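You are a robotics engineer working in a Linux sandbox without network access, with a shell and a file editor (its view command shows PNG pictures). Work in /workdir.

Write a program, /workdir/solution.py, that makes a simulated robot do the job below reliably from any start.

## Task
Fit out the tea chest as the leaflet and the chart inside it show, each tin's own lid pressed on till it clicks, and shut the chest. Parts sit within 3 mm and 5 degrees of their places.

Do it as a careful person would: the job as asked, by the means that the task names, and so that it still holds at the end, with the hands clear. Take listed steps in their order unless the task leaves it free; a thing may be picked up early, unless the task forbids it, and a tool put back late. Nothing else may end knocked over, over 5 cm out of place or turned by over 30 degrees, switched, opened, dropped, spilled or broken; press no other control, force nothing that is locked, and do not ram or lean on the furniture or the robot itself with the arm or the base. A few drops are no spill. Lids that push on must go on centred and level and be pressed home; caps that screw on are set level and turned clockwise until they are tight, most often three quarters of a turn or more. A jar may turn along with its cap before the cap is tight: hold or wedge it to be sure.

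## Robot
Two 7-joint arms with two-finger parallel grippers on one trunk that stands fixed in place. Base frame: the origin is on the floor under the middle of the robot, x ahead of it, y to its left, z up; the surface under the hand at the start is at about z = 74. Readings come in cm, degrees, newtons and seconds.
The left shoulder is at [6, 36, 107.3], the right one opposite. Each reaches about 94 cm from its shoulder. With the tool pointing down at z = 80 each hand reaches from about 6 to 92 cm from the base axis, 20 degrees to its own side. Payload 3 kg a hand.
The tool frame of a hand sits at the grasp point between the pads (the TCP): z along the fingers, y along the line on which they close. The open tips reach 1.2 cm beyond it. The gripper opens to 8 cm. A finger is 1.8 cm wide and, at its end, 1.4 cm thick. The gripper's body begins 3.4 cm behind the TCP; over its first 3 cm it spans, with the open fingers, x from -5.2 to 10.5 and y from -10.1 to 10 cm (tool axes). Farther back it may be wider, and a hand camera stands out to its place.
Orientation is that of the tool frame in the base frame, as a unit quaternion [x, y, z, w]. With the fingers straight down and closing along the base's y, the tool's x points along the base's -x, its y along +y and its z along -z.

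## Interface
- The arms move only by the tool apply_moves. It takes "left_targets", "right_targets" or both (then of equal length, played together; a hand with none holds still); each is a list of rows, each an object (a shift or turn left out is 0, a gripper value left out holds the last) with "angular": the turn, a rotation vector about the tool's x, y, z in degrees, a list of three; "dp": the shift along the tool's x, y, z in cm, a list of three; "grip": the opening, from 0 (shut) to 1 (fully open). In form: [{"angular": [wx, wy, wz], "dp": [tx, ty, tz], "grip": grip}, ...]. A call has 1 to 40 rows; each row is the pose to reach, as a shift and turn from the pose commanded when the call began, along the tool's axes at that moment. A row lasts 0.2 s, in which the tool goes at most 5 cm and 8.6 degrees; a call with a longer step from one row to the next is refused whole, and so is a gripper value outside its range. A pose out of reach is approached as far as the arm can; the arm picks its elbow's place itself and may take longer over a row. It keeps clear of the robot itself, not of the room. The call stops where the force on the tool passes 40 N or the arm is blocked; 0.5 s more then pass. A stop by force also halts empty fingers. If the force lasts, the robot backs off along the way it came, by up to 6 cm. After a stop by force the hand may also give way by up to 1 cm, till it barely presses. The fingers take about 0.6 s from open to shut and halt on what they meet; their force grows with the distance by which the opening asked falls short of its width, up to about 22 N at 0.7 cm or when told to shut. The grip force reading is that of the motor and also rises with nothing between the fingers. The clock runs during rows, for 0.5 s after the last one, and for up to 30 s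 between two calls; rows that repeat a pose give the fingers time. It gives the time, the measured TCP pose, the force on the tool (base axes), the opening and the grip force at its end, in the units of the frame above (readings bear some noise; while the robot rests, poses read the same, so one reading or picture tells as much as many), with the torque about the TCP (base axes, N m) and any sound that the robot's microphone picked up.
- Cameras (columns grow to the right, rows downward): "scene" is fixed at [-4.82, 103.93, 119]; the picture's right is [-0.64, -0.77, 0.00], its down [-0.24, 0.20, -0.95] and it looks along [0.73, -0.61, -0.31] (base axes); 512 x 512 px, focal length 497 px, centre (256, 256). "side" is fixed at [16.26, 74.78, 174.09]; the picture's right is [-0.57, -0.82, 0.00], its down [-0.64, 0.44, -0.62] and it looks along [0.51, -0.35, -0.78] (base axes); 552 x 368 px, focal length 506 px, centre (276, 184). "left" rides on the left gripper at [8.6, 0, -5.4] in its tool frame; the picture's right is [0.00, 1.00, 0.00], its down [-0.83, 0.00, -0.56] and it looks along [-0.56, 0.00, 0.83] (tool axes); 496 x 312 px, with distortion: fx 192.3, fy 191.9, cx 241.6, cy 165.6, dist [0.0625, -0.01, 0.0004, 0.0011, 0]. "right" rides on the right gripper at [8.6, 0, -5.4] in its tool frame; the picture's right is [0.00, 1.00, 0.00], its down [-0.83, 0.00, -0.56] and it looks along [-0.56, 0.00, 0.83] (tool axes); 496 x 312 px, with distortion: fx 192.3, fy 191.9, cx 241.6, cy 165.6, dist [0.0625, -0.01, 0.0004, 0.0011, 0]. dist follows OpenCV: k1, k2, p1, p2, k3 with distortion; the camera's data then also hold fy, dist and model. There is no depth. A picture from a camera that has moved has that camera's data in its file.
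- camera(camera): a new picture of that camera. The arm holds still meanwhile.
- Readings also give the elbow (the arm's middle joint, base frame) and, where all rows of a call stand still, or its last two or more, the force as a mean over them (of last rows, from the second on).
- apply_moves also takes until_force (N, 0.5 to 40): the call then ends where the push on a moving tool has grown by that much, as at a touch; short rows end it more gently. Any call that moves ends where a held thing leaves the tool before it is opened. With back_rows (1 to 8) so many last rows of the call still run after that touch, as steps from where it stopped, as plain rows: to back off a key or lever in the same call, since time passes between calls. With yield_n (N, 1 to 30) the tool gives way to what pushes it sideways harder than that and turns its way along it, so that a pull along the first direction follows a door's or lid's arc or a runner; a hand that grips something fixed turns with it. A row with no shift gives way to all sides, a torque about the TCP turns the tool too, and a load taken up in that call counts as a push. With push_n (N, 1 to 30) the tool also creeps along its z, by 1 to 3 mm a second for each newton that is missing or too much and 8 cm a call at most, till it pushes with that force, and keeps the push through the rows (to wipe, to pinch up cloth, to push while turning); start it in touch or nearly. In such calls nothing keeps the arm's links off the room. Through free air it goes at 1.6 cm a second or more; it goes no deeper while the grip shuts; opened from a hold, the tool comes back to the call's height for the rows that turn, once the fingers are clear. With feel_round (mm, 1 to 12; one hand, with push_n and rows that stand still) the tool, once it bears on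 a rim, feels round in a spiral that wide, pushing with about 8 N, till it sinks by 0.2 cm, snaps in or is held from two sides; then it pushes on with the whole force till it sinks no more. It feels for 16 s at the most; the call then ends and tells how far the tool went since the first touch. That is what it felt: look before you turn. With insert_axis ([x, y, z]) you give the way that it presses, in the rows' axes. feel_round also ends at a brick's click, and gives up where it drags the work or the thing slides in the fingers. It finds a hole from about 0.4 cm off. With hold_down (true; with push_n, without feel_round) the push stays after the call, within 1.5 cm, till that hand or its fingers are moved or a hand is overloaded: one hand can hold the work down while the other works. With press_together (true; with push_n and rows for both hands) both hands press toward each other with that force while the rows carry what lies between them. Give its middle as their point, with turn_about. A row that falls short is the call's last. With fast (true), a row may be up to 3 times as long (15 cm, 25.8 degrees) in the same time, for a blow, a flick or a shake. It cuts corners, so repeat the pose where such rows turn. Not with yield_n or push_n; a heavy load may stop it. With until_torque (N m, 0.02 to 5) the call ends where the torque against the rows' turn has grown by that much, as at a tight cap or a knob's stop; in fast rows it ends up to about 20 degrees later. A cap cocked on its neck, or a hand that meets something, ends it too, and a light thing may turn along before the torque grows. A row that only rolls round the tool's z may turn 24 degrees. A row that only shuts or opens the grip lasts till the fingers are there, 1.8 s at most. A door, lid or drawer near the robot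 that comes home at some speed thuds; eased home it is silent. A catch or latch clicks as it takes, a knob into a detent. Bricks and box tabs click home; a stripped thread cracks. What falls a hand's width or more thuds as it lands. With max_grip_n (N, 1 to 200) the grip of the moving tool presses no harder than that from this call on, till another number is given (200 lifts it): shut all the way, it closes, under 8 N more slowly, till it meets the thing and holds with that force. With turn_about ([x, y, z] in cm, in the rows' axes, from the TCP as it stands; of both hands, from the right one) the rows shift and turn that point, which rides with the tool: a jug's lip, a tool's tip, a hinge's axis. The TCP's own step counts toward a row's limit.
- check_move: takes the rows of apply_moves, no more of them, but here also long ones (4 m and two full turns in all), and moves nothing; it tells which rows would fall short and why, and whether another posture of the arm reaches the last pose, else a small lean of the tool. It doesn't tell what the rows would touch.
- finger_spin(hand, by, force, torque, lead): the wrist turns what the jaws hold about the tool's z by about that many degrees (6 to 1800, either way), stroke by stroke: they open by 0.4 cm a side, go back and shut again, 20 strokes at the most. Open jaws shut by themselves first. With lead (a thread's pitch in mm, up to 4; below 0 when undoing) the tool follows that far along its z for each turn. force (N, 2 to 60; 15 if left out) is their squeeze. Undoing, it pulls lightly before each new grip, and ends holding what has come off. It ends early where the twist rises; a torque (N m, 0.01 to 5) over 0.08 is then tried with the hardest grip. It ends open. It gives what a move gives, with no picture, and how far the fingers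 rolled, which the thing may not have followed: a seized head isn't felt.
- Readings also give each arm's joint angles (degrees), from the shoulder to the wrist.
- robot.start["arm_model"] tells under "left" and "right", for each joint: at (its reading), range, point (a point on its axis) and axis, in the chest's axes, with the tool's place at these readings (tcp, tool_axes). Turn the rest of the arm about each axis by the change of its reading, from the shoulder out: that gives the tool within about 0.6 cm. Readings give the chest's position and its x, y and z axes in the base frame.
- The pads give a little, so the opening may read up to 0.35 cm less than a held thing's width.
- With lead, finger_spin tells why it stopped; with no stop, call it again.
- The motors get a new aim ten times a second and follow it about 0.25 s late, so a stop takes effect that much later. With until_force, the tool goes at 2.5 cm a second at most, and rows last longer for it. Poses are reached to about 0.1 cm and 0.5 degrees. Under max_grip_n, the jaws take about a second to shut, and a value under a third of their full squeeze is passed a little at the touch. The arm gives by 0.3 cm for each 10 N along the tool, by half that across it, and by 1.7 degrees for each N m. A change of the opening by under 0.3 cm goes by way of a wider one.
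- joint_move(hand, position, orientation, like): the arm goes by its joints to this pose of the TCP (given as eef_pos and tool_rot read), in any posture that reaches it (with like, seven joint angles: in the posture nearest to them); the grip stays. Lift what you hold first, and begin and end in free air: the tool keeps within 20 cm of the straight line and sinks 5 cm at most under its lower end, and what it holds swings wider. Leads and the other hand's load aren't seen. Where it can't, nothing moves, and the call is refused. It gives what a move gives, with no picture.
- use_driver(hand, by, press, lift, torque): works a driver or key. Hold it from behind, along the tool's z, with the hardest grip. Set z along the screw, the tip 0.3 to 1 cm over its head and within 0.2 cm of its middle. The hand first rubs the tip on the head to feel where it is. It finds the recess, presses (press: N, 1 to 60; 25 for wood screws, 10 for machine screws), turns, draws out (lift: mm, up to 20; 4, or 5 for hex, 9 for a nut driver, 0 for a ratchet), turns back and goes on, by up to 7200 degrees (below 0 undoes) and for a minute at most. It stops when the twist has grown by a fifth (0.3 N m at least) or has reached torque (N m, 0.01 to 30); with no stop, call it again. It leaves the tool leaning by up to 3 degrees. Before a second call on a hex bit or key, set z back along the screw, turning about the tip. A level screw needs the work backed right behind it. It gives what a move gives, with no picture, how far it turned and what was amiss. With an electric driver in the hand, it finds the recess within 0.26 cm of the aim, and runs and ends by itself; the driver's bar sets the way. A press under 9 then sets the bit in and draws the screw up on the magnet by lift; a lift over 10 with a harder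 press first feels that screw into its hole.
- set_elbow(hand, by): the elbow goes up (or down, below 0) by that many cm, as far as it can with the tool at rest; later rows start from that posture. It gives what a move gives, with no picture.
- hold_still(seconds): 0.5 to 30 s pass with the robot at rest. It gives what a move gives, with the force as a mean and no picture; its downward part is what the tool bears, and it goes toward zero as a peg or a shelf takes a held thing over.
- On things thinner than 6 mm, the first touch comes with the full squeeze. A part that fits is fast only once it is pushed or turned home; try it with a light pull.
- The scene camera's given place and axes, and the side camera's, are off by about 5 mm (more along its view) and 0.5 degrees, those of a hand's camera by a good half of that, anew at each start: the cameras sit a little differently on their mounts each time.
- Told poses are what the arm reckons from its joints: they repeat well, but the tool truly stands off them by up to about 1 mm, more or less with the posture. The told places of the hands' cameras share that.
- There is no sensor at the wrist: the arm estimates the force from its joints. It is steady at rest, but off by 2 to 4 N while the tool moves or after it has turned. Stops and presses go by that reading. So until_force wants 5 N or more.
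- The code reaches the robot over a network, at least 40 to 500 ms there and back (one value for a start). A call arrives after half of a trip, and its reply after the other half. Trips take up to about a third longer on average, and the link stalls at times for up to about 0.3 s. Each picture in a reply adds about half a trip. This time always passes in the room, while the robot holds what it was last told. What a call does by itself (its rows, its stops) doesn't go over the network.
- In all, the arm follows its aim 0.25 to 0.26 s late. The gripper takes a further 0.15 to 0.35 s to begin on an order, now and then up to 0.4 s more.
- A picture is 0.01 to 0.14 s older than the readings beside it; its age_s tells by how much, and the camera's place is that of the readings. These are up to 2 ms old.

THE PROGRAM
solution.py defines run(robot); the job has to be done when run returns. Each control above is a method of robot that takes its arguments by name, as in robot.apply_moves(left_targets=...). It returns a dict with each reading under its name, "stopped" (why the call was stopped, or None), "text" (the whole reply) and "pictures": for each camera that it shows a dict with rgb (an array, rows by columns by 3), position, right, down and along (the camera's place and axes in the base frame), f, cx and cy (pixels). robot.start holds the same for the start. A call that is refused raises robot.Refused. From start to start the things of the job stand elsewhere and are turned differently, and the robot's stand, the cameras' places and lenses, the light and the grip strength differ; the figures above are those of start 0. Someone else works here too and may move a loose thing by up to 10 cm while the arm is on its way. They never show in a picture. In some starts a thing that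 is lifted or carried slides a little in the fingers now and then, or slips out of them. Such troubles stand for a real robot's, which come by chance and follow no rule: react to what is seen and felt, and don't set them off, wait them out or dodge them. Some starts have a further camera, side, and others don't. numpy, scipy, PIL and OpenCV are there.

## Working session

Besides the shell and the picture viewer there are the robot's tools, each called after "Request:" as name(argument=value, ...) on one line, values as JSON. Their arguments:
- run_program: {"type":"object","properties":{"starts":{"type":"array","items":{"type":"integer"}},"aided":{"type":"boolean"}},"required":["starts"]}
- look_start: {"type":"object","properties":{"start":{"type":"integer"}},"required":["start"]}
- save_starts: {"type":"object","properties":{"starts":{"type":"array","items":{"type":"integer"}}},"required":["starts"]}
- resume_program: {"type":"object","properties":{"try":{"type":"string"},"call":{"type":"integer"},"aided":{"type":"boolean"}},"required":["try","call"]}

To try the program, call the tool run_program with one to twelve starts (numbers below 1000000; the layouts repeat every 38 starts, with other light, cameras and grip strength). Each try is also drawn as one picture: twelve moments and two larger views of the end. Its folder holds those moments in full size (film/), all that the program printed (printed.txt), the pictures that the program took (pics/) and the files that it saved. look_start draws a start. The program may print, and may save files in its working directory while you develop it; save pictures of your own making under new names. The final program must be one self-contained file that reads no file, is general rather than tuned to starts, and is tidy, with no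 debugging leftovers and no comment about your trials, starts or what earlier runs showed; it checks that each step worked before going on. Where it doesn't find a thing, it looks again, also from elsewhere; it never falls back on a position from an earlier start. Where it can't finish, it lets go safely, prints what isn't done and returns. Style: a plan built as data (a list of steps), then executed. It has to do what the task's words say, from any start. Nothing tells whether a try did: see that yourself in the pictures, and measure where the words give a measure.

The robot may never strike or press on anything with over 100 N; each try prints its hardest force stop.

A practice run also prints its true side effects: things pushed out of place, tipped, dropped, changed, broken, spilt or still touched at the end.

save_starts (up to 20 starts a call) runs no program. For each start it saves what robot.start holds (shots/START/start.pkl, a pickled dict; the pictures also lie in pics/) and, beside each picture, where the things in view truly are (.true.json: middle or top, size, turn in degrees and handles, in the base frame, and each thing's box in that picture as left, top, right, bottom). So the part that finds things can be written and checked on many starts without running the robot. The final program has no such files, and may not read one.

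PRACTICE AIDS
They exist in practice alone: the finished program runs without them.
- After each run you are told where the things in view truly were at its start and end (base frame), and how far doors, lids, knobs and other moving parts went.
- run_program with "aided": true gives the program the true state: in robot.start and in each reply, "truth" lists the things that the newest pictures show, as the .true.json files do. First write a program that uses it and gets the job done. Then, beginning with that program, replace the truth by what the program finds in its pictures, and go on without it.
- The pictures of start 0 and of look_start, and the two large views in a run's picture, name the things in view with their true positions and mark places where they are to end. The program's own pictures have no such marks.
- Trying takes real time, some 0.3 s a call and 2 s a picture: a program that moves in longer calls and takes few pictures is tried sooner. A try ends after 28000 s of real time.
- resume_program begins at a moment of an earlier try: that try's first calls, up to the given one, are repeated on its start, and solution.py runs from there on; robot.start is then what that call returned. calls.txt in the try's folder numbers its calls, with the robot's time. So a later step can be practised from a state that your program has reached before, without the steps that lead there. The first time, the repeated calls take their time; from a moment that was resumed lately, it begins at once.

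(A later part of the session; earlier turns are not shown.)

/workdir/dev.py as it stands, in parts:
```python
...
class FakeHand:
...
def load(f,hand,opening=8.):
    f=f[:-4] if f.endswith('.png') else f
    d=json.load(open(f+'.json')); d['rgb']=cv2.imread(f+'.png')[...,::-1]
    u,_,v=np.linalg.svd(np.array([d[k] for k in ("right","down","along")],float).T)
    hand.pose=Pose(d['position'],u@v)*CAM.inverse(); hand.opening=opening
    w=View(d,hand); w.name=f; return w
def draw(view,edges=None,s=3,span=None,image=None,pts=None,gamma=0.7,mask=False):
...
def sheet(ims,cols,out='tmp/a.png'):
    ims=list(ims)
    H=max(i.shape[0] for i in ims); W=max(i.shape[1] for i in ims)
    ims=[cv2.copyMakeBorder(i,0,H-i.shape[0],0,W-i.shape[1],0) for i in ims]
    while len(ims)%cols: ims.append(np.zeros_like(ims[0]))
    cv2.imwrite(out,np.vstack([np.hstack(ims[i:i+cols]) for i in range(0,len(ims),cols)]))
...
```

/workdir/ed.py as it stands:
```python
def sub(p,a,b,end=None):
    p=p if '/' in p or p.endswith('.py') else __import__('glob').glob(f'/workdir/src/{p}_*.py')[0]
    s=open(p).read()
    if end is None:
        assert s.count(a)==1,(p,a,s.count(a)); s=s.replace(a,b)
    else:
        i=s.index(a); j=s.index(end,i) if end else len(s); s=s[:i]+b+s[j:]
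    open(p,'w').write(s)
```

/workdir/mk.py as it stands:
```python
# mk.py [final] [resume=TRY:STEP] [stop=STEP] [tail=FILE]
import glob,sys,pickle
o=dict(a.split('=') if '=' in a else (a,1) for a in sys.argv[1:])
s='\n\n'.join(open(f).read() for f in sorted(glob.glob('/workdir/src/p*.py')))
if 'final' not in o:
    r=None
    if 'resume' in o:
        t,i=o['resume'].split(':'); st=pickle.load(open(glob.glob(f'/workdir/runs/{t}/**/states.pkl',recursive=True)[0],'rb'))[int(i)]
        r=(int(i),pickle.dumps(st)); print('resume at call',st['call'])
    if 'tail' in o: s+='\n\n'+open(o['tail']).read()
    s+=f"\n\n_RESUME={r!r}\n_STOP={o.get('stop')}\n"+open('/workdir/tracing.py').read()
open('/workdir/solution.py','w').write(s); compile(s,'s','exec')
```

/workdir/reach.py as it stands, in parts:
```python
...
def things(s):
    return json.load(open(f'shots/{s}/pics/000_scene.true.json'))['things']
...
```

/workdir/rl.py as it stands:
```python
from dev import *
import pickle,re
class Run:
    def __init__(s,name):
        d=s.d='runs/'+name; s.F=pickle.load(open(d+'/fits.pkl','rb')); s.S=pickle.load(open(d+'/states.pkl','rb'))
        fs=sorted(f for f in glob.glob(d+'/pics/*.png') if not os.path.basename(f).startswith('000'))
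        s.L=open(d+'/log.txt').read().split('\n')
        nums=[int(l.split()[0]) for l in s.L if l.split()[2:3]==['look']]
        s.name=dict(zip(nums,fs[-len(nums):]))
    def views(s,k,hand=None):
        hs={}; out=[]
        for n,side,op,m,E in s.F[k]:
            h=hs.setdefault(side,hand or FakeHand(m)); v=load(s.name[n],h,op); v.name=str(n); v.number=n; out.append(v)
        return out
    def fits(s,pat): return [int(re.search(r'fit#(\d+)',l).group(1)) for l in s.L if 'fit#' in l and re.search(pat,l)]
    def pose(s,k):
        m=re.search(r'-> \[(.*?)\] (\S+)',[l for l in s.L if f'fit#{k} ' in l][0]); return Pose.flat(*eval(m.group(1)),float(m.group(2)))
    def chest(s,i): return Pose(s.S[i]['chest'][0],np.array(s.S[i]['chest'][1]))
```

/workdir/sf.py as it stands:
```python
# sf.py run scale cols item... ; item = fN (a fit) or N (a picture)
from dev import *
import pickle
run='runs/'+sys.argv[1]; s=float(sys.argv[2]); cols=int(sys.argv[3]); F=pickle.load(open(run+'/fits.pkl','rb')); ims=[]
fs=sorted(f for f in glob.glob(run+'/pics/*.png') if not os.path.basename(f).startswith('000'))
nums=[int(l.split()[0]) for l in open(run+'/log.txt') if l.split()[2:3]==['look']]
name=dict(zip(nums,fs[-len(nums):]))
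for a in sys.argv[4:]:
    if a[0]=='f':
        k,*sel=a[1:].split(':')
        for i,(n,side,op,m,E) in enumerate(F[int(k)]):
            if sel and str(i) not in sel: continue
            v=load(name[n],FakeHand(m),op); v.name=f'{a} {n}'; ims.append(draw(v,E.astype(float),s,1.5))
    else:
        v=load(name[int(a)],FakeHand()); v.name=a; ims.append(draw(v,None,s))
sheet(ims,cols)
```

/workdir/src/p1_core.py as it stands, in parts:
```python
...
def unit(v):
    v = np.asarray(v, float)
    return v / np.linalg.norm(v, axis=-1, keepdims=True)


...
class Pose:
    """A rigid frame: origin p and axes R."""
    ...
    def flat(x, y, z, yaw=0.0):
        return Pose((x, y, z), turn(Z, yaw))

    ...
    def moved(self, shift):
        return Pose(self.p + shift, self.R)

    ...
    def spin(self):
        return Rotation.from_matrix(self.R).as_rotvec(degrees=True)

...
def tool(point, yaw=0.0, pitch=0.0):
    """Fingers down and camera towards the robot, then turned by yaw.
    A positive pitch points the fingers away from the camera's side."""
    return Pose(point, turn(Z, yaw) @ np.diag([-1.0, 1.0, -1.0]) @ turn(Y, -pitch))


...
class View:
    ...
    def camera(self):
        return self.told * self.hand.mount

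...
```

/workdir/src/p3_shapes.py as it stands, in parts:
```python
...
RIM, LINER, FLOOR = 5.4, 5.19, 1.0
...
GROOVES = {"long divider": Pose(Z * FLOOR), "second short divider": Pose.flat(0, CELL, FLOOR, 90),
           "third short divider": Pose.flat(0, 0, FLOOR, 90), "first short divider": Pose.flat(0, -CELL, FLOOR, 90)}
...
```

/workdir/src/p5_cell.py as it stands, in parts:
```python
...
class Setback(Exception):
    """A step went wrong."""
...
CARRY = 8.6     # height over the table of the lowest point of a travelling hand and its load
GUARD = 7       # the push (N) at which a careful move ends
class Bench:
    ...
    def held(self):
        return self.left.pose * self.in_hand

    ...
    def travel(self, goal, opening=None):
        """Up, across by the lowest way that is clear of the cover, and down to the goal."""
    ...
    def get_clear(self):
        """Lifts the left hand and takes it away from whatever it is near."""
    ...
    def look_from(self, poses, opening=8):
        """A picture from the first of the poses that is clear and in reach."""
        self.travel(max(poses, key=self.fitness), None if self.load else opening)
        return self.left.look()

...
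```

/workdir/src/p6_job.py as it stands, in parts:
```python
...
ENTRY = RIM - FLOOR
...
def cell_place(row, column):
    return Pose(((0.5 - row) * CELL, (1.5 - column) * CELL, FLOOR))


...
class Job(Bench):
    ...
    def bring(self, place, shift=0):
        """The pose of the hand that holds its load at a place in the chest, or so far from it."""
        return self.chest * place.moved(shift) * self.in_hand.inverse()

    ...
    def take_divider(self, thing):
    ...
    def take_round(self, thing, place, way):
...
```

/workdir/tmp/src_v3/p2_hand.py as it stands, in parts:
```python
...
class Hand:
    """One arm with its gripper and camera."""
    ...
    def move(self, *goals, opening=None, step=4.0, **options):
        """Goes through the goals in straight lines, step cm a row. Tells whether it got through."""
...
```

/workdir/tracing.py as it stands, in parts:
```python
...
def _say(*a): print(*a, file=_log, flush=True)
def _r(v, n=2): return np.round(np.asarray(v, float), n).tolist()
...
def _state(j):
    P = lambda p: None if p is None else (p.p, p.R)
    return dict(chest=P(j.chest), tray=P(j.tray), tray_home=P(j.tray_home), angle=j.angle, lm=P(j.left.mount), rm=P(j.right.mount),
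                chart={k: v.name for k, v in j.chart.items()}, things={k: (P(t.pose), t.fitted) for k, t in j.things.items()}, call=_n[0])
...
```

View /workdir/tmp/a.png

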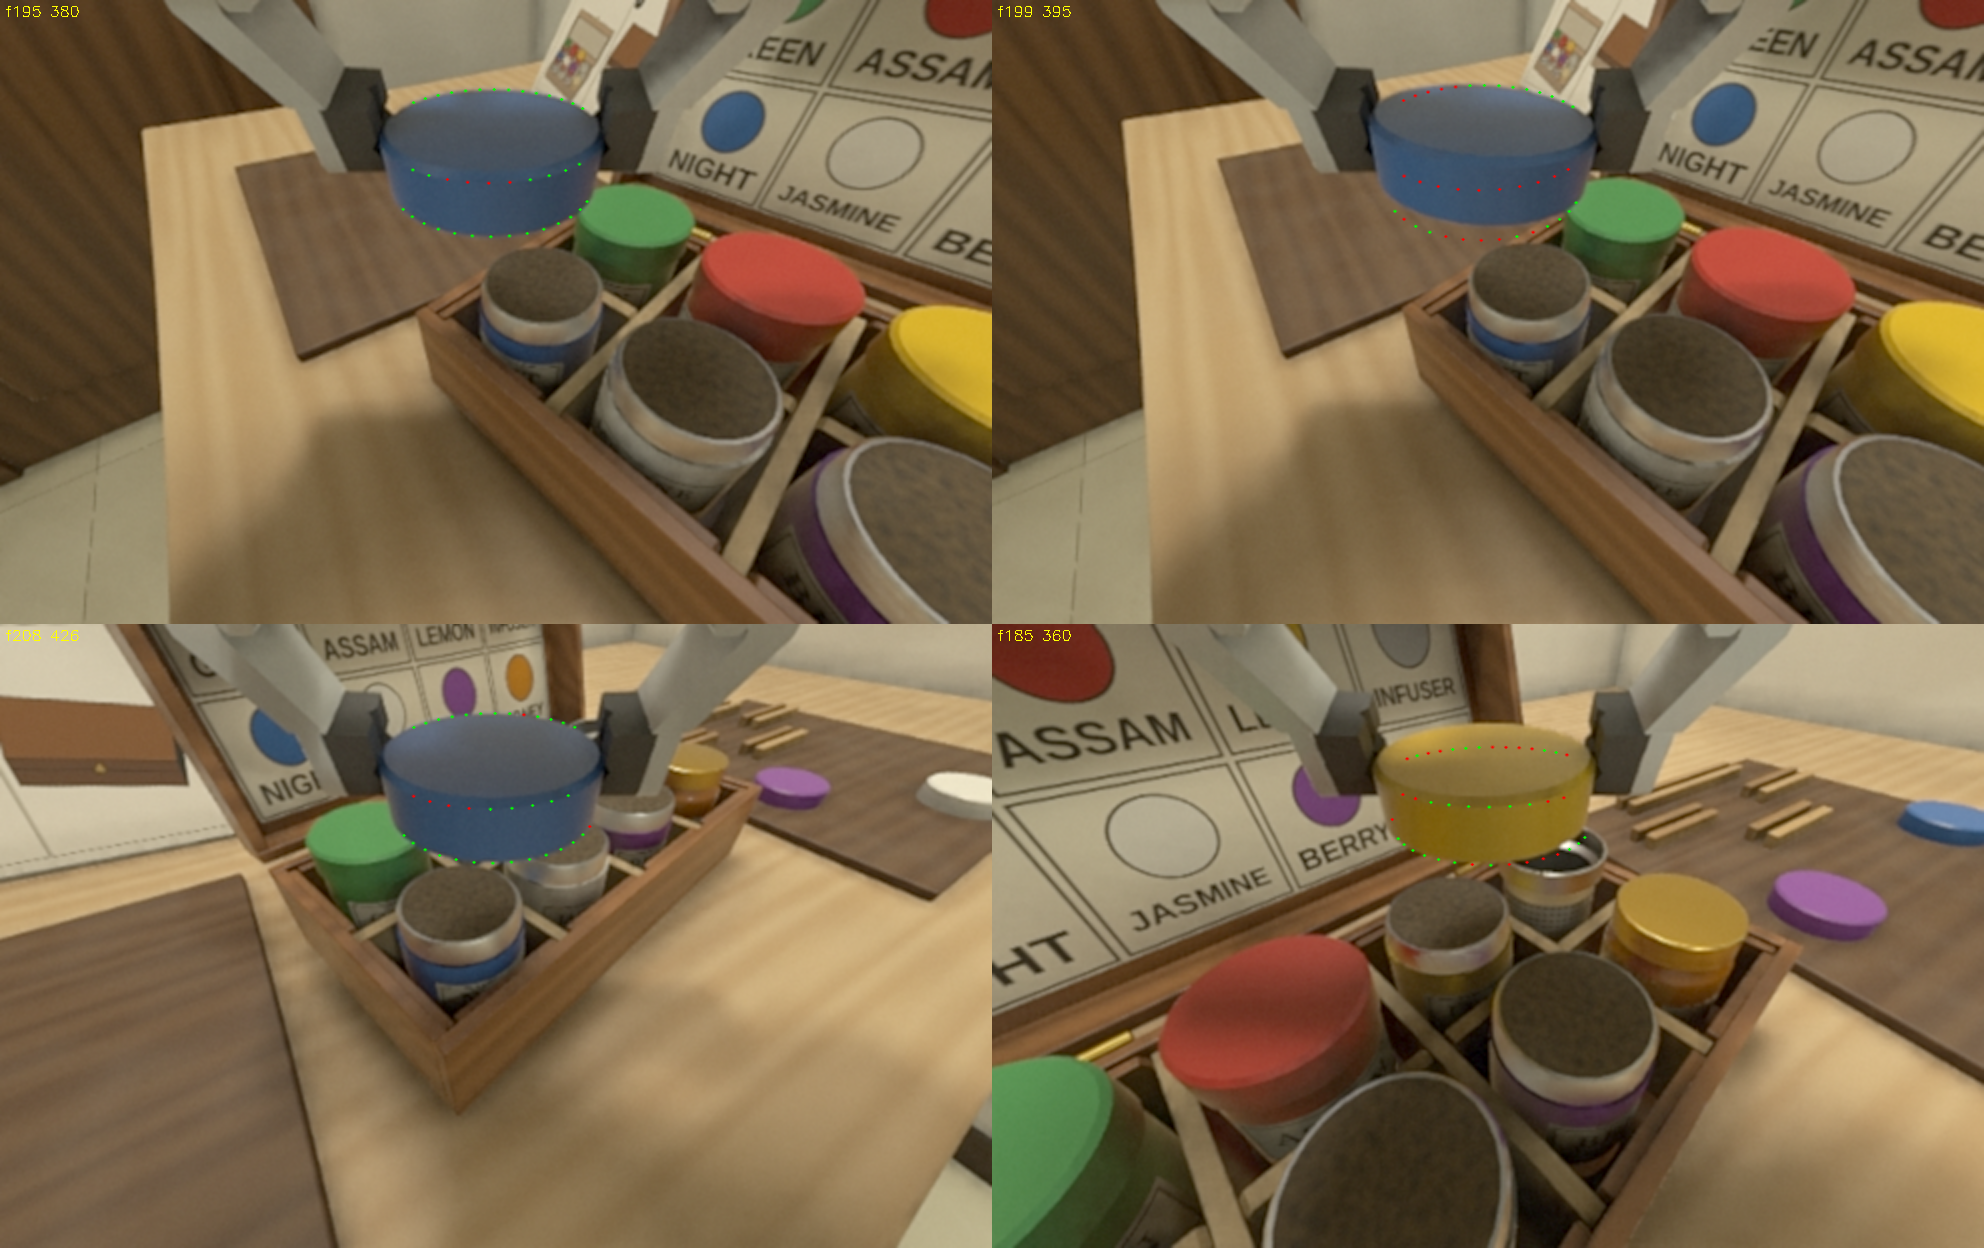

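```bash
cd /workdir && python sf.py 023_start37 1.6 2 119 121 123 131
```

```text
(no output)
```

View /workdir/tmp/a.png

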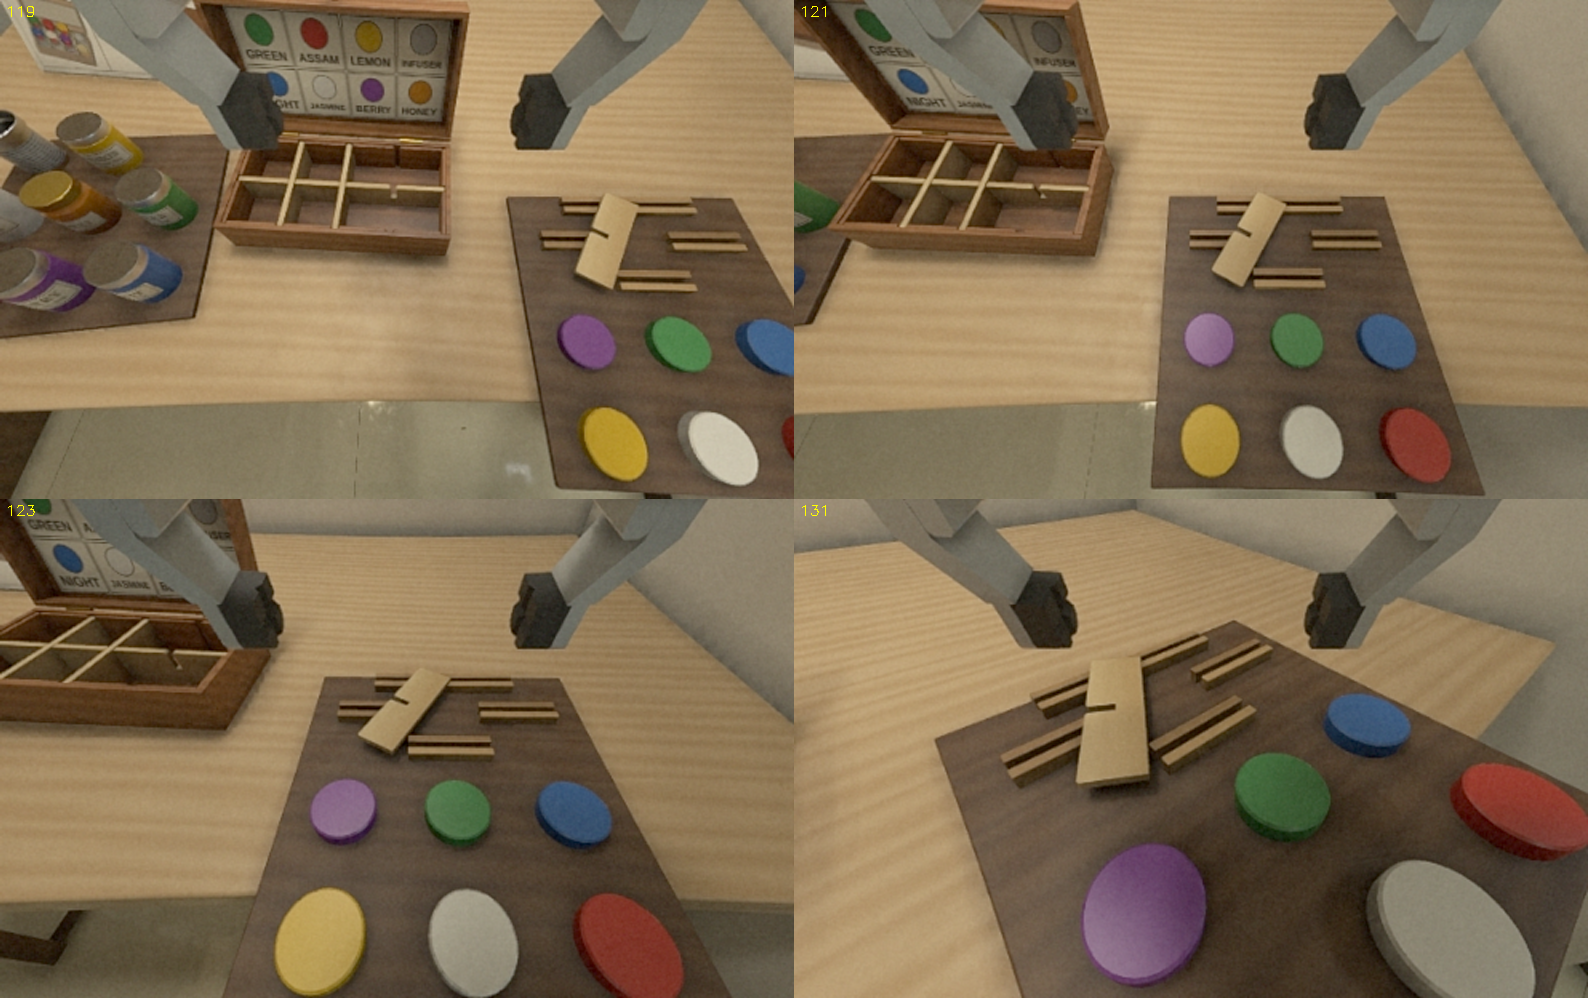

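```bash
cd /workdir && for d in runs/*; do [ -f $d/log.txt ] && echo "$d picks=$(grep -cE 'grip<pick' $d/log.txt) $(grep -E 'left the tool' $d/log.txt | cut -c1-90)"; done | awk '{print}' | tail -50
python - <<'E'
from ed import sub
sub('p6','''        for force in (GUARD, 20):
            hand.move(self.bring(place, Z * -0.8), step=0.2, until_force=force)
            if "snap" in hand.heard or "click" in hand.heard:
                break
        else:
            raise Setback(f"the {lid.name} did not click")
''','''        hand.move(self.bring(place, Z * -0.8), step=0.2, until_force=GUARD)
        if not hand.clicked():
            hand.play([{}], push_n=15, feel_round=4, insert_axis=(-Z @ hand.pose.R).tolist())
        if not hand.clicked():
            raise Setback(f"the {lid.name} did not click")
''')
sub('p2','''    def play(self''','''    def clicked(self):
        return "snap" in self.heard or "click" in self.heard

    def play(self''')
E
python mk.py resume=023_start9:19 stop=22
```

```text
runs/008_start0 picks=2 
runs/010_start0 picks=2 
runs/011_start0 picks=1 
runs/012_start0 picks=0 
runs/013_start0 picks=0 
runs/014_start0 picks=18 
runs/015_start0 picks=0 
runs/016_start0 picks=0 
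runs/017_start0 picks=0 
runs/018_start13 picks=2 
runs/018_start28 picks=21 
runs/018_start37 picks=1 
runs/018_start8 picks=19 356 l travel<fit_lid n8  p[64.4, 18.8, 86.9] c[-3.01, -9.57, 12.77] h32 F[-0.9, -0.5, 0.7]
!!! setback the left hand was stopped in row 8 (left hand): the held thing left the tool; 
runs/019_start1 picks=0 
runs/019_start10 picks=0 
runs/019_start13 picks=0 
runs/019_start19 picks=0 
runs/019_start2 picks=0 
runs/019_start23 picks=0 
runs/019_start25 picks=0 
runs/019_start32 picks=0 
runs/019_start37 picks=0 
runs/019_start4 picks=0 
runs/019_start5 picks=0 
runs/019_start7 picks=0 
runs/020_start13 picks=1 
runs/020_start23 picks=3 
runs/021_start13 picks=17 
runs/021_start23 picks=19 
runs/021_start37 picks=20 
runs/022_start13 picks=0 
runs/022_start37 picks=1 
runs/023_start13 picks=18 
runs/023_start37 picks=4 112 l travel<fit_divider n14  p[69.0, 9.0, 86.1] c[-6.2, -20.79, 12.08] h-48 F[-1.1, 0.7, 
runs/023_start6 picks=18 
runs/023_start9 picks=26 
resume at call 372
```

Request:
resume_program(try="023_start9", call=372)

```text
start 9: the program ran to its end; ended at 706 s after 71 calls; force stops 0; side effects: none; picture: runs/024_start9/film.png
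truly, at the start (base frame, cm): tea chest middle [73.5, 29.9, 76.7], turned -79.0 degrees; long divider middle [87.8, -3.9, 76.9], turned -91.0 degrees; short divider middle [82.8, 3.7, 76.9], turned -91.0 degrees; short divider middle [82.7, -11.3, 76.9], turned -91.0 degrees; short divider middle [77.8, -3.7, 76.9], turned -91.0 degrees; green tea tin middle [72.7, 50.7, 78.0], turned -106.0 degrees; red tea tin middle [64.2, 68.1, 78.0], turned -92.0 degrees; yellow tea tin middle [81.9, 59.0, 78.0], turned -78.0 degrees; blue tea tin middle [63.7, 50.9, 78.0], turned -106.0 degrees; white tea tin middle [73.1, 67.9, 78.0], turned -92.0 degrees; purple tea tin middle [63.9, 59.5, 78.0], turned -78.0 degrees; tea infuser middle [82.1, 67.6, 78.2], turned 178.0 degrees; small honey jar middle [72.9, 59.3, 78.1], turned -92.0 degrees; green tin lid middle [71.1, -3.7, 75.6], turned 179.0 degrees; red tin lid middle [62.4, -12.8, 75.6], turned 179.0 degrees; yellow tin lid middle [62.6, 5.6, 75.6], turned 179.0 degrees
truly, at the end (base frame, cm): tea chest middle [73.4, 30.0, 76.7], turned -79.0 degrees; long divider middle [73.5, 30.0, 77.0], turned -79.0 degrees; short divider middle [72.3, 36.1, 77.0], turned 11.0 degrees; short divider middle [73.5, 30.0, 77.0], turned 11.0 degrees; short divider middle [74.6, 23.9, 77.0], turned 11.0 degrees; green tea tin middle [74.9, 39.6, 78.1], turned -81.0 degrees; red tea tin middle [76.0, 33.6, 78.1], turned -80.0 degrees; yellow tea tin middle [76.9, 27.6, 78.1], turned -80.0 degrees; blue tea tin middle [68.9, 38.5, 78.1], turned -78.0 degrees; white tea tin middle [69.8, 32.6, 78.1], turned -80.0 degrees; purple tea tin middle [71.1, 26.2, 78.1], turned -79.0 degrees; tea infuser middle [78.2, 21.5, 78.3], turned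 149.0 degrees; small honey jar middle [72.2, 20.2, 78.2], turned -80.0 degrees; green tin lid middle [74.9, 39.6, 80.9], turned -121.0 degrees; red tin lid middle [76.0, 33.6, 80.9], turned -113.0 degrees; yellow tin lid middle [76.9, 27.6, 80.9], turned 156.0 degrees
The tea chest is fitted out and shut.
```

```bash
cd /workdir && grep -E "press_on<fit_lid n[0-9]+ \{|in hand|off|probe|fit#[0-9]+ press_on" runs/024_start9/log.txt | cut -c1-330
```

```text
   in hand [-0.1, -0.01, 0.01] [-0.1, -1.4, 0.0] 0.87 34
      fit#4 press_on<fit_lid [380] d[0.04, 0.1, 0.0] r[0.0, 0.0, 0.0] -> [68.78, 38.58, 75.01] 10.9 s0.73 n37 
384 l press_on<fit_lid n12 {'until_force': 7} p[68.8, 38.5, 82.8] c[-3.11, 9.24, 8.77] h56 F[-0.4, -0.4, 1.2] w5.11  stopped in row 7 (left hand): F 
385 l press_on<fit_lid n1 {'push_n': 15, 'feel_round': 4, 'insert_axis': [0.1941050265835667, -0.0005438683838510927, 0.9809806026941478]} p[68.4, 38.6, 81.8] c[-3.51, 9.38, 7.76] h56 F[-1.0, 2.5, 2.9] w5.11  stopped in row 1 (left hand): it sank and bears again, or is held from two sides; the commanded pose is now the measured 
389 l set_down<press_on<fit_lid n5 {'until_force': 5} p[68.8, 38.4, 81.8] c[-3.16, 9.21, 7.78] h56 F[-0.1, -0.6, 0.2] w5.11  stopped in row 4 (left hand): F 
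   probe blue lid [-3.03, 9.11, 6.22] [0.07, -0.15, -0.01] 0.6041666666666666
   off blue lid [0.1, -0.21]
   probe blue lid [-2.96, 9.24, 6.19] [-0.02, -0.11, 0.01] 0.5306122448979592
   off blue lid [0.14, -0.04]
   in hand [-0.18, 0.04, 0.09] [-0.0, 1.1, 0.0] 0.68 26
      fit#21 press_on<fit_lid [414] d[-0.01, -0.02, 0.0] r[0.0, 0.0, 0.0] -> [70.0, 32.5, 75.01] 10.4 s0.76 n42 
416 l press_on<fit_lid n12 {'until_force': 7} p[69.9, 32.5, 81.7] c[-3.09, 3.05, 7.73] h-34 F[0.0, 0.4, -0.5] w5.11  stopped in row 12 (left hand): F ['heard: snap']
419 l set_down<press_on<fit_lid n5 {'until_force': 5} p[69.9, 32.6, 81.7] c[-3.11, 3.16, 7.73] h-34 F[-0.8, -0.1, 0.3] w5.11  stopped in row 5 (left hand): F 
   probe white lid [-3.15, 3.13, 6.2] [0.05, -0.07, -0.01] 0.5106382978723404
   off white lid [-0.07, 0.09]
   in hand [0.04, -0.02, -0.01] [0.1, -1.4, -0.0] 0.7 26
      fit#31 press_on<fit_lid [432] d[0.01, 0.02, 0.0] r[0.0, 0.0, 0.0] -> [71.22, 26.46, 75.01] 10.9 s0.41 n21 
434 l press_on<fit_lid n13 {'until_force': 7} p[71.2, 26.4, 82.9] c[-2.97, -3.07, 8.86] h55 F[0.1, 0.2, -0.2] w5.11  stopped in row 7 (left hand): F 
435 l press_on<fit_lid n1 {'push_n': 15, 'feel_round': 4, 'insert_axis': [0.18793218168265072, 0.0020191408145602413, 0.9821799316613887]} p[71.0, 26.5, 81.8] c[-3.12, -2.97, 7.83] h55 F[-1.5, 0.4, 0.9] w5.11  stopped in row 1 (left hand): it sank and bears again, or is held from two sides; the commanded pose is now the measured
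438 l set_down<press_on<fit_lid n5 {'until_force': 5} p[71.1, 26.4, 81.8] c[-3.03, -3.05, 7.83] h55 F[-0.1, 0.0, -0.1] w5.11  stopped in row 5 (left hand): F 
   probe purple lid [-3.02, -3.25, 6.2] [0.09, -0.13, -0.02] 0.4897959183673469
   off purple lid [0.08, -0.12]
```

```bash
cd /workdir && cp -r src tmp/src_v4 && cat > tmp/tail_drop.py <<'E'
def _hunt_views(self, spot):
    views = []
    for heading, back, up, pitch in ((-65, 0, 20, -8), (0, 0, 20, -8), (65, 0, 20, -8), (-20, 8, 14, 12)):
        near = unit((self.left.shoulder - spot) * (1, 1, 0))
        poses = [Pose.flat(*(spot[:2] + k * near[:2]), self.table, heading) * tool((-back, 0, up), 0, pitch + k) for k in range(0, 13, 3)]
        if max(map(self.fitness, poses)) > 0.5:
            views.append(self.look_from(poses))
    return views

_rng = np.random.default_rng(5)
_truths = []
def _stage(job, name):
    thing = job.things[name]
    try:
        if isinstance(thing.shape, Plate):
            job.take_divider(thing); goal = job.bring(GROOVES[name].moved((-1, 0, ENTRY + 0.9)))
        else:
            place = cell_place(1, int(_rng.integers(4))); thing.label = 0
            job.take_round(thing, place, [Z * 8]); goal = job.bring(place, (-3, 0, CARRY - FLOOR))
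    except Setback as e:
        _say("!!! staged", e); job.load = None; job.get_clear(); return
    old = Hand.play; hand = job.left
    def play(self, rows, **o):
        k = int(_rng.choice([1, 2, 3, 3, 4, 4, 5, 6, len(rows) - 1])); k = min(k, len(rows) - 1)
        rows = [dict(r, grip=min(1, (self.opening + 0.8) / 8)) if i >= k - 1 else r for i, r in enumerate(rows[:k + 3])]
        _say("   staged drop", name, k); return old(self, rows, **o)
    Hand.play = play
    try: job.travel(goal)
    except Setback: pass
    Hand.play = old
    spot = (job.held().p + job.taken_from.p) / 2
    job.load = None; thing.pose = None
    job.get_clear()
    views = _hunt_views(job, spot)
    tr = hand.robot.camera(camera="left").get("truth"); _n[0] += 1; _say(f"{_n[0]:3d} l look truth")
    _truths.append(dict(name=name, spot=spot, numbers=[v.number for v in views], truth=tr, state=_state(job), mount=_r([*hand.mount.p, *hand.mount.spin()], 4)))
    _pickle.dump(_truths, open("drops.pkl", "wb"))

def _seed(job):
    global _rng
    _rng = np.random.default_rng(int(job.chest.p[0] * 100))

PLAN = PLAN[:3] + [("seed", _seed, ())] + [(f"drop {n}", _stage, (n,)) for n in
    ["first short divider", "second short divider", "long divider", "green tin", "white tin", "honey jar", "infuser", "red tin", "blue lid", "white lid", "yellow lid"]]
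E
python mk.py tail=tmp/tail_drop.py
```

```text
(no output)
```

Request:
run_program(starts=[6,9,13], aided=true)

```text
start 6: the program ran to its end; ended at 355 s after 234 calls; force stops 0; side effects: chest tin white on the floor; picture: runs/025_start6/film.png
truly, at the start (base frame, cm): tea chest middle [69.8, 28.7, 76.7], turned -79.0 degrees; long divider middle [87.5, -4.5, 76.9], turned -90.0 degrees; short divider middle [82.5, 3.0, 76.9], turned -90.0 degrees; short divider middle [82.5, -12.0, 76.9], turned -90.0 degrees; short divider middle [77.5, -4.5, 76.9], turned -90.0 degrees; green tea tin middle [73.0, 49.4, 78.0], turned -104.0 degrees; red tea tin middle [64.0, 66.6, 78.0], turned -90.0 degrees; yellow tea tin middle [82.0, 58.0, 78.0], turned -76.0 degrees; blue tea tin middle [64.0, 49.4, 78.0], turned -104.0 degrees; white tea tin middle [73.0, 66.6, 78.0], turned -90.0 degrees; purple tea tin middle [64.0, 58.0, 78.0], turned -76.0 degrees; tea infuser middle [82.0, 66.6, 78.2], turned 180.0 degrees; small honey jar middle [73.0, 58.0, 78.1], turned -90.0 degrees; green tin lid middle [70.8, -4.5, 75.6], turned 180.0 degrees; red tin lid middle [62.2, -13.7, 75.6], turned 180.0 degrees; yellow tin lid middle [62.2, 4.7, 75.6], turned 180.0 degrees
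truly, at the end (base frame, cm): tea chest middle [70.3, 28.6, 76.7], turned -76.0 degrees; long divider middle [70.0, 0.7, 76.3], turned -88.0 degrees; short divider middle [65.9, -0.9, 76.4], turned -90.0 degrees; short divider middle [68.3, -15.9, 76.9], turned -90.0 degrees; short divider middle [70.9, 23.6, 79.2], turned 10.0 degrees; green tea tin middle [66.8, 31.2, 78.1], turned -62.0 degrees; red tea tin middle [64.1, 66.9, 78.0], turned -90.0 degrees; yellow tea tin middle [82.0, 58.0, 78.0], turned -76.0 degrees; blue tea tin middle [64.0, 49.4, 78.0], turned -104.0 degrees; white tea tin middle [21.5, 23.7, 3.1], turned -101.0 degrees; purple tea tin middle [64.0, 58.0, 78.0], turned -76.0 degrees; tea infuser middle [82.1, 66.7, 78.2], turned 180.0 degrees; small honey jar middle [71.1, 47.7, 78.1], turned -85.0 degrees; green tin lid middle [56.8, -8.4, 75.6], turned 180.0 degrees; red tin lid middle [48.1, -17.6, 75.6], turned 180.0 degrees; yellow tin lid middle [48.2, 0.9, 75.6], turned -180.0 degrees
The tea chest is fitted out and shut.

start 9: the program ran to its end; ended at 341 s after 234 calls; force stops 0; side effects: none; picture: runs/025_start9/film.png
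truly, at the start (base frame, cm): tea chest middle [73.5, 29.9, 76.7], turned -79.0 degrees; long divider middle [87.8, -3.9, 76.9], turned -91.0 degrees; short divider middle [82.8, 3.7, 76.9], turned -91.0 degrees; short divider middle [82.7, -11.3, 76.9], turned -91.0 degrees; short divider middle [77.8, -3.7, 76.9], turned -91.0 degrees; green tea tin middle [72.7, 50.7, 78.0], turned -106.0 degrees; red tea tin middle [64.2, 68.1, 78.0], turned -92.0 degrees; yellow tea tin middle [81.9, 59.0, 78.0], turned -78.0 degrees; blue tea tin middle [63.7, 50.9, 78.0], turned -106.0 degrees; white tea tin middle [73.1, 67.9, 78.0], turned -92.0 degrees; purple tea tin middle [63.9, 59.5, 78.0], turned -78.0 degrees; tea infuser middle [82.1, 67.6, 78.2], turned 178.0 degrees; small honey jar middle [72.9, 59.3, 78.1], turned -92.0 degrees; green tin lid middle [71.1, -3.7, 75.6], turned 179.0 degrees; red tin lid middle [62.4, -12.8, 75.6], turned 179.0 degrees; yellow tin lid middle [62.6, 5.6, 75.6], turned 179.0 degrees
truly, at the end (base frame, cm): tea chest middle [73.5, 29.9, 76.7], turned -79.0 degrees; long divider middle [76.3, -4.0, 76.1], turned -81.0 degrees; short divider middle [74.4, 8.5, 75.0], turned -32.0 degrees; short divider middle [68.8, -15.2, 76.9], turned -91.0 degrees; short divider middle [64.2, -7.4, 76.4], turned -116.0 degrees; green tea tin middle [70.6, 45.7, 77.9], turned -103.0 degrees; red tea tin middle [64.7, 65.8, 77.4], turned 168.0 degrees; yellow tea tin middle [81.9, 59.0, 78.0], turned -78.0 degrees; blue tea tin middle [63.7, 50.9, 78.0], turned -106.0 degrees; white tea tin middle [73.1, 68.1, 78.0], turned -92.0 degrees; purple tea tin middle [63.9, 59.5, 78.0], turned -78.0 degrees; tea infuser middle [82.1, 67.7, 78.2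], turned 178.0 degrees; small honey jar middle [70.4, 31.4, 77.4], turned 5.0 degrees; green tin lid middle [57.2, -7.5, 75.6], turned 179.0 degrees; red tin lid middle [48.5, -16.6, 75.6], turned 179.0 degrees; yellow tin lid middle [65.3, 16.8, 75.5], turned -159.0 degrees
The tea chest is fitted out and shut.

start 13: the program ran to its end; ended at 568 s after 303 calls; force stops 0; side effects: none; picture: runs/025_start13/film.png
truly, at the start (base frame, cm): tea chest middle [69.2, 27.2, 76.7], turned -113.0 degrees; long divider middle [87.5, -4.5, 76.9], turned -90.0 degrees; short divider middle [82.5, 3.0, 76.9], turned -90.0 degrees; short divider middle [82.5, -12.0, 76.9], turned -90.0 degrees; short divider middle [77.5, -4.5, 76.9], turned -90.0 degrees; green tea tin middle [73.0, 49.4, 78.0], turned -104.0 degrees; red tea tin middle [64.0, 66.6, 78.0], turned -90.0 degrees; yellow tea tin middle [82.0, 58.0, 78.0], turned -76.0 degrees; blue tea tin middle [64.0, 49.4, 78.0], turned -104.0 degrees; white tea tin middle [73.0, 66.6, 78.0], turned -90.0 degrees; purple tea tin middle [64.0, 58.0, 78.0], turned -76.0 degrees; tea infuser middle [82.0, 66.6, 78.2], turned 180.0 degrees; small honey jar middle [73.0, 58.0, 78.1], turned -90.0 degrees; green tin lid middle [70.8, -4.5, 75.6], turned 180.0 degrees; red tin lid middle [62.2, -13.7, 75.6], turned 180.0 degrees; yellow tin lid middle [62.2, 4.7, 75.6], turned 180.0 degrees
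truly, at the end (base frame, cm): tea chest middle [69.2, 27.2, 76.7], turned -113.0 degrees; long divider middle [70.2, -7.9, 76.9], turned -90.0 degrees; short divider middle [64.2, -1.6, 76.2], turned -83.0 degrees; short divider middle [67.9, -19.0, 76.9], turned -90.0 degrees; short divider middle [64.8, -9.7, 76.5], turned -88.0 degrees; green tea tin middle [72.1, 48.2, 78.0], turned 55.0 degrees; red tea tin middle [64.0, 64.4, 78.0], turned -91.0 degrees; yellow tea tin middle [82.0, 58.0, 78.0], turned -76.0 degrees; blue tea tin middle [64.0, 49.4, 78.0], turned -104.0 degrees; white tea tin middle [73.0, 66.7, 78.0], turned -90.0 degrees; purple tea tin middle [64.0, 58.0, 78.0], turned -76.0 degrees; tea infuser middle [80.6, 64.1, 78.2], turned 179.0 degrees; small honey jar middle [73.7, 35.5, 77.4], turned -120.0 degrees; green tin lid middle [56.2, -11.5, 75.6], turned 180.0 degrees; red tin lid middle [47.6, -20.7, 75.6], turned 180.0 degrees; yellow tin lid middle [47.6, -2.3, 75.6], turned 180.0 degrees
Trying to drop blue lid: the left hand was short of its goal.
Trying to drop blue lid: the left hand was short of its goal.
Trying to drop blue lid: the left hand was short of its goal.
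Trying to drop blue lid: the left hand was short of its goal.
Not done: drop blue lid; drop white lid; drop yellow lid
Trying to wind up: the tray is not where it should be.
```

```bash
cd /workdir && cat > dr.py <<'E'
from rl import *
def drops(name):
    r=Run(name); D=pickle.load(open(r.d+'/drops.pkl','rb'))
    for d in D:
        h=FakeHand(d['mount']); d['views']=[load(r.name[n],h,8.) for n in d['numbers']]
        for v,n in zip(d['views'],d['numbers']): v.name=f"{n} {d['name']}"
    return D
E
python - <<'E'
from dr import *
ims=[]
for s in (6,9,13):
    for d in drops(f'025_start{s}'):
        print(s,d['name'],d['spot'].round(0),len(d['views']))
        if d['views']: ims.append(draw(d['views'][min(1,len(d['views'])-1)],None,0.8))
print(d['truth'][0] if d['truth'] else None)
sheet(ims,5)
E
grep -hE "staged|!!!|heard" runs/025_start*/log.txt | cut -c1-60,150-220 | tr '\n' ';'
```

```text
6 first short divider [67.  7. 78.] 4
6 second short divider [69.  2. 79.] 4
6 long divider [72.  3. 79.] 4
6 green tin [68. 40. 79.] 4
6 white tin [68. 49. 79.] 4
6 honey jar [72. 51. 79.] 4
6 infuser [82. 67. 84.] 4
6 red tin [64. 63. 79.] 4
6 blue lid [ 58. -12.  79.] 4
6 white lid [57.  5. 79.] 4
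6 yellow lid [49.  5. 79.] 4
9 first short divider [65. -5. 79.] 4
9 second short divider [70.  7. 79.] 4
9 long divider [74. -0. 79.] 4
9 green tin [69. 44. 79.] 4
9 white tin [72. 64. 86.] 4
9 honey jar [71. 48. 79.] 4
9 infuser [79. 63. 79.] 4
9 red tin [65. 61. 79.] 4
9 blue lid [63.  1. 79.] 4
9 white lid [57. 15. 79.] 4
9 yellow lid [59. 11. 79.] 4
13 first short divider [61. -4. 79.] 4
13 second short divider [63.  1. 79.] 4
13 long divider [69. -6. 79.] 4
13 green tin [69. 41. 79.] 4
13 white tin [73. 67. 86.] 4
13 honey jar [70. 48. 79.] 4
13 infuser [79. 60. 79.] 4
13 red tin [64. 61. 79.] 4
{'name': 'tea chest', 'centre': [69.2, 27.2, 76.7], 'size': [26.2, 13.8, 5.4], 'yaw': -113.0, 'tilt': 0, 'foot_top_z': [74.0, 79.4]}
   staged drop first short divider 3;   staged drop second short divider 3;   staged drop long divider 3;   staged drop green tin 4;   staged drop white tin 3;   staged drop honey jar 15;   staged drop infuser 3;   staged drop red tin 2;   staged drop blue lid 2;!!! setback the left hand was short of its goal;   staged drop blue lid 1;!!! setback the left hand was short of its goal;   staged drop blue lid 1;!!! setback the left hand was short of its goal;   staged drop blue lid 1;!!! setback the left hand was short of its goal;   staged drop first short divider 15;   staged drop second short divider 1;   staged drop long divider 5;   staged drop green tin 15;   staged drop white tin 19;122 l travel n20  p[63.3, 30.6, 88.4] c[-6.02, 3.08, 14.45] ;123 l get_clear n5  p[63.4, 30.6, 92.5] c[-5.92, 3.11, 18.52;   staged drop honey jar 3;   staged drop infuser 2;   staged drop red tin 1;   staged drop blue lid 2;   staged drop white lid 9;   staged drop yellow lid 1;   staged drop first short divider 1;   staged drop second short divider 4;   staged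 drop long divider 3;   staged drop green tin 3;   staged drop white tin 5;122 l travel n8  p[71.3, 60.4, 102.4] c[3.36, 30.34, 28.37] ;   staged drop honey jar 5;   staged drop infuser 2;   staged drop red tin 3;   staged drop blue lid 11;   staged drop white lid 14;   staged drop yellow lid 8;
```

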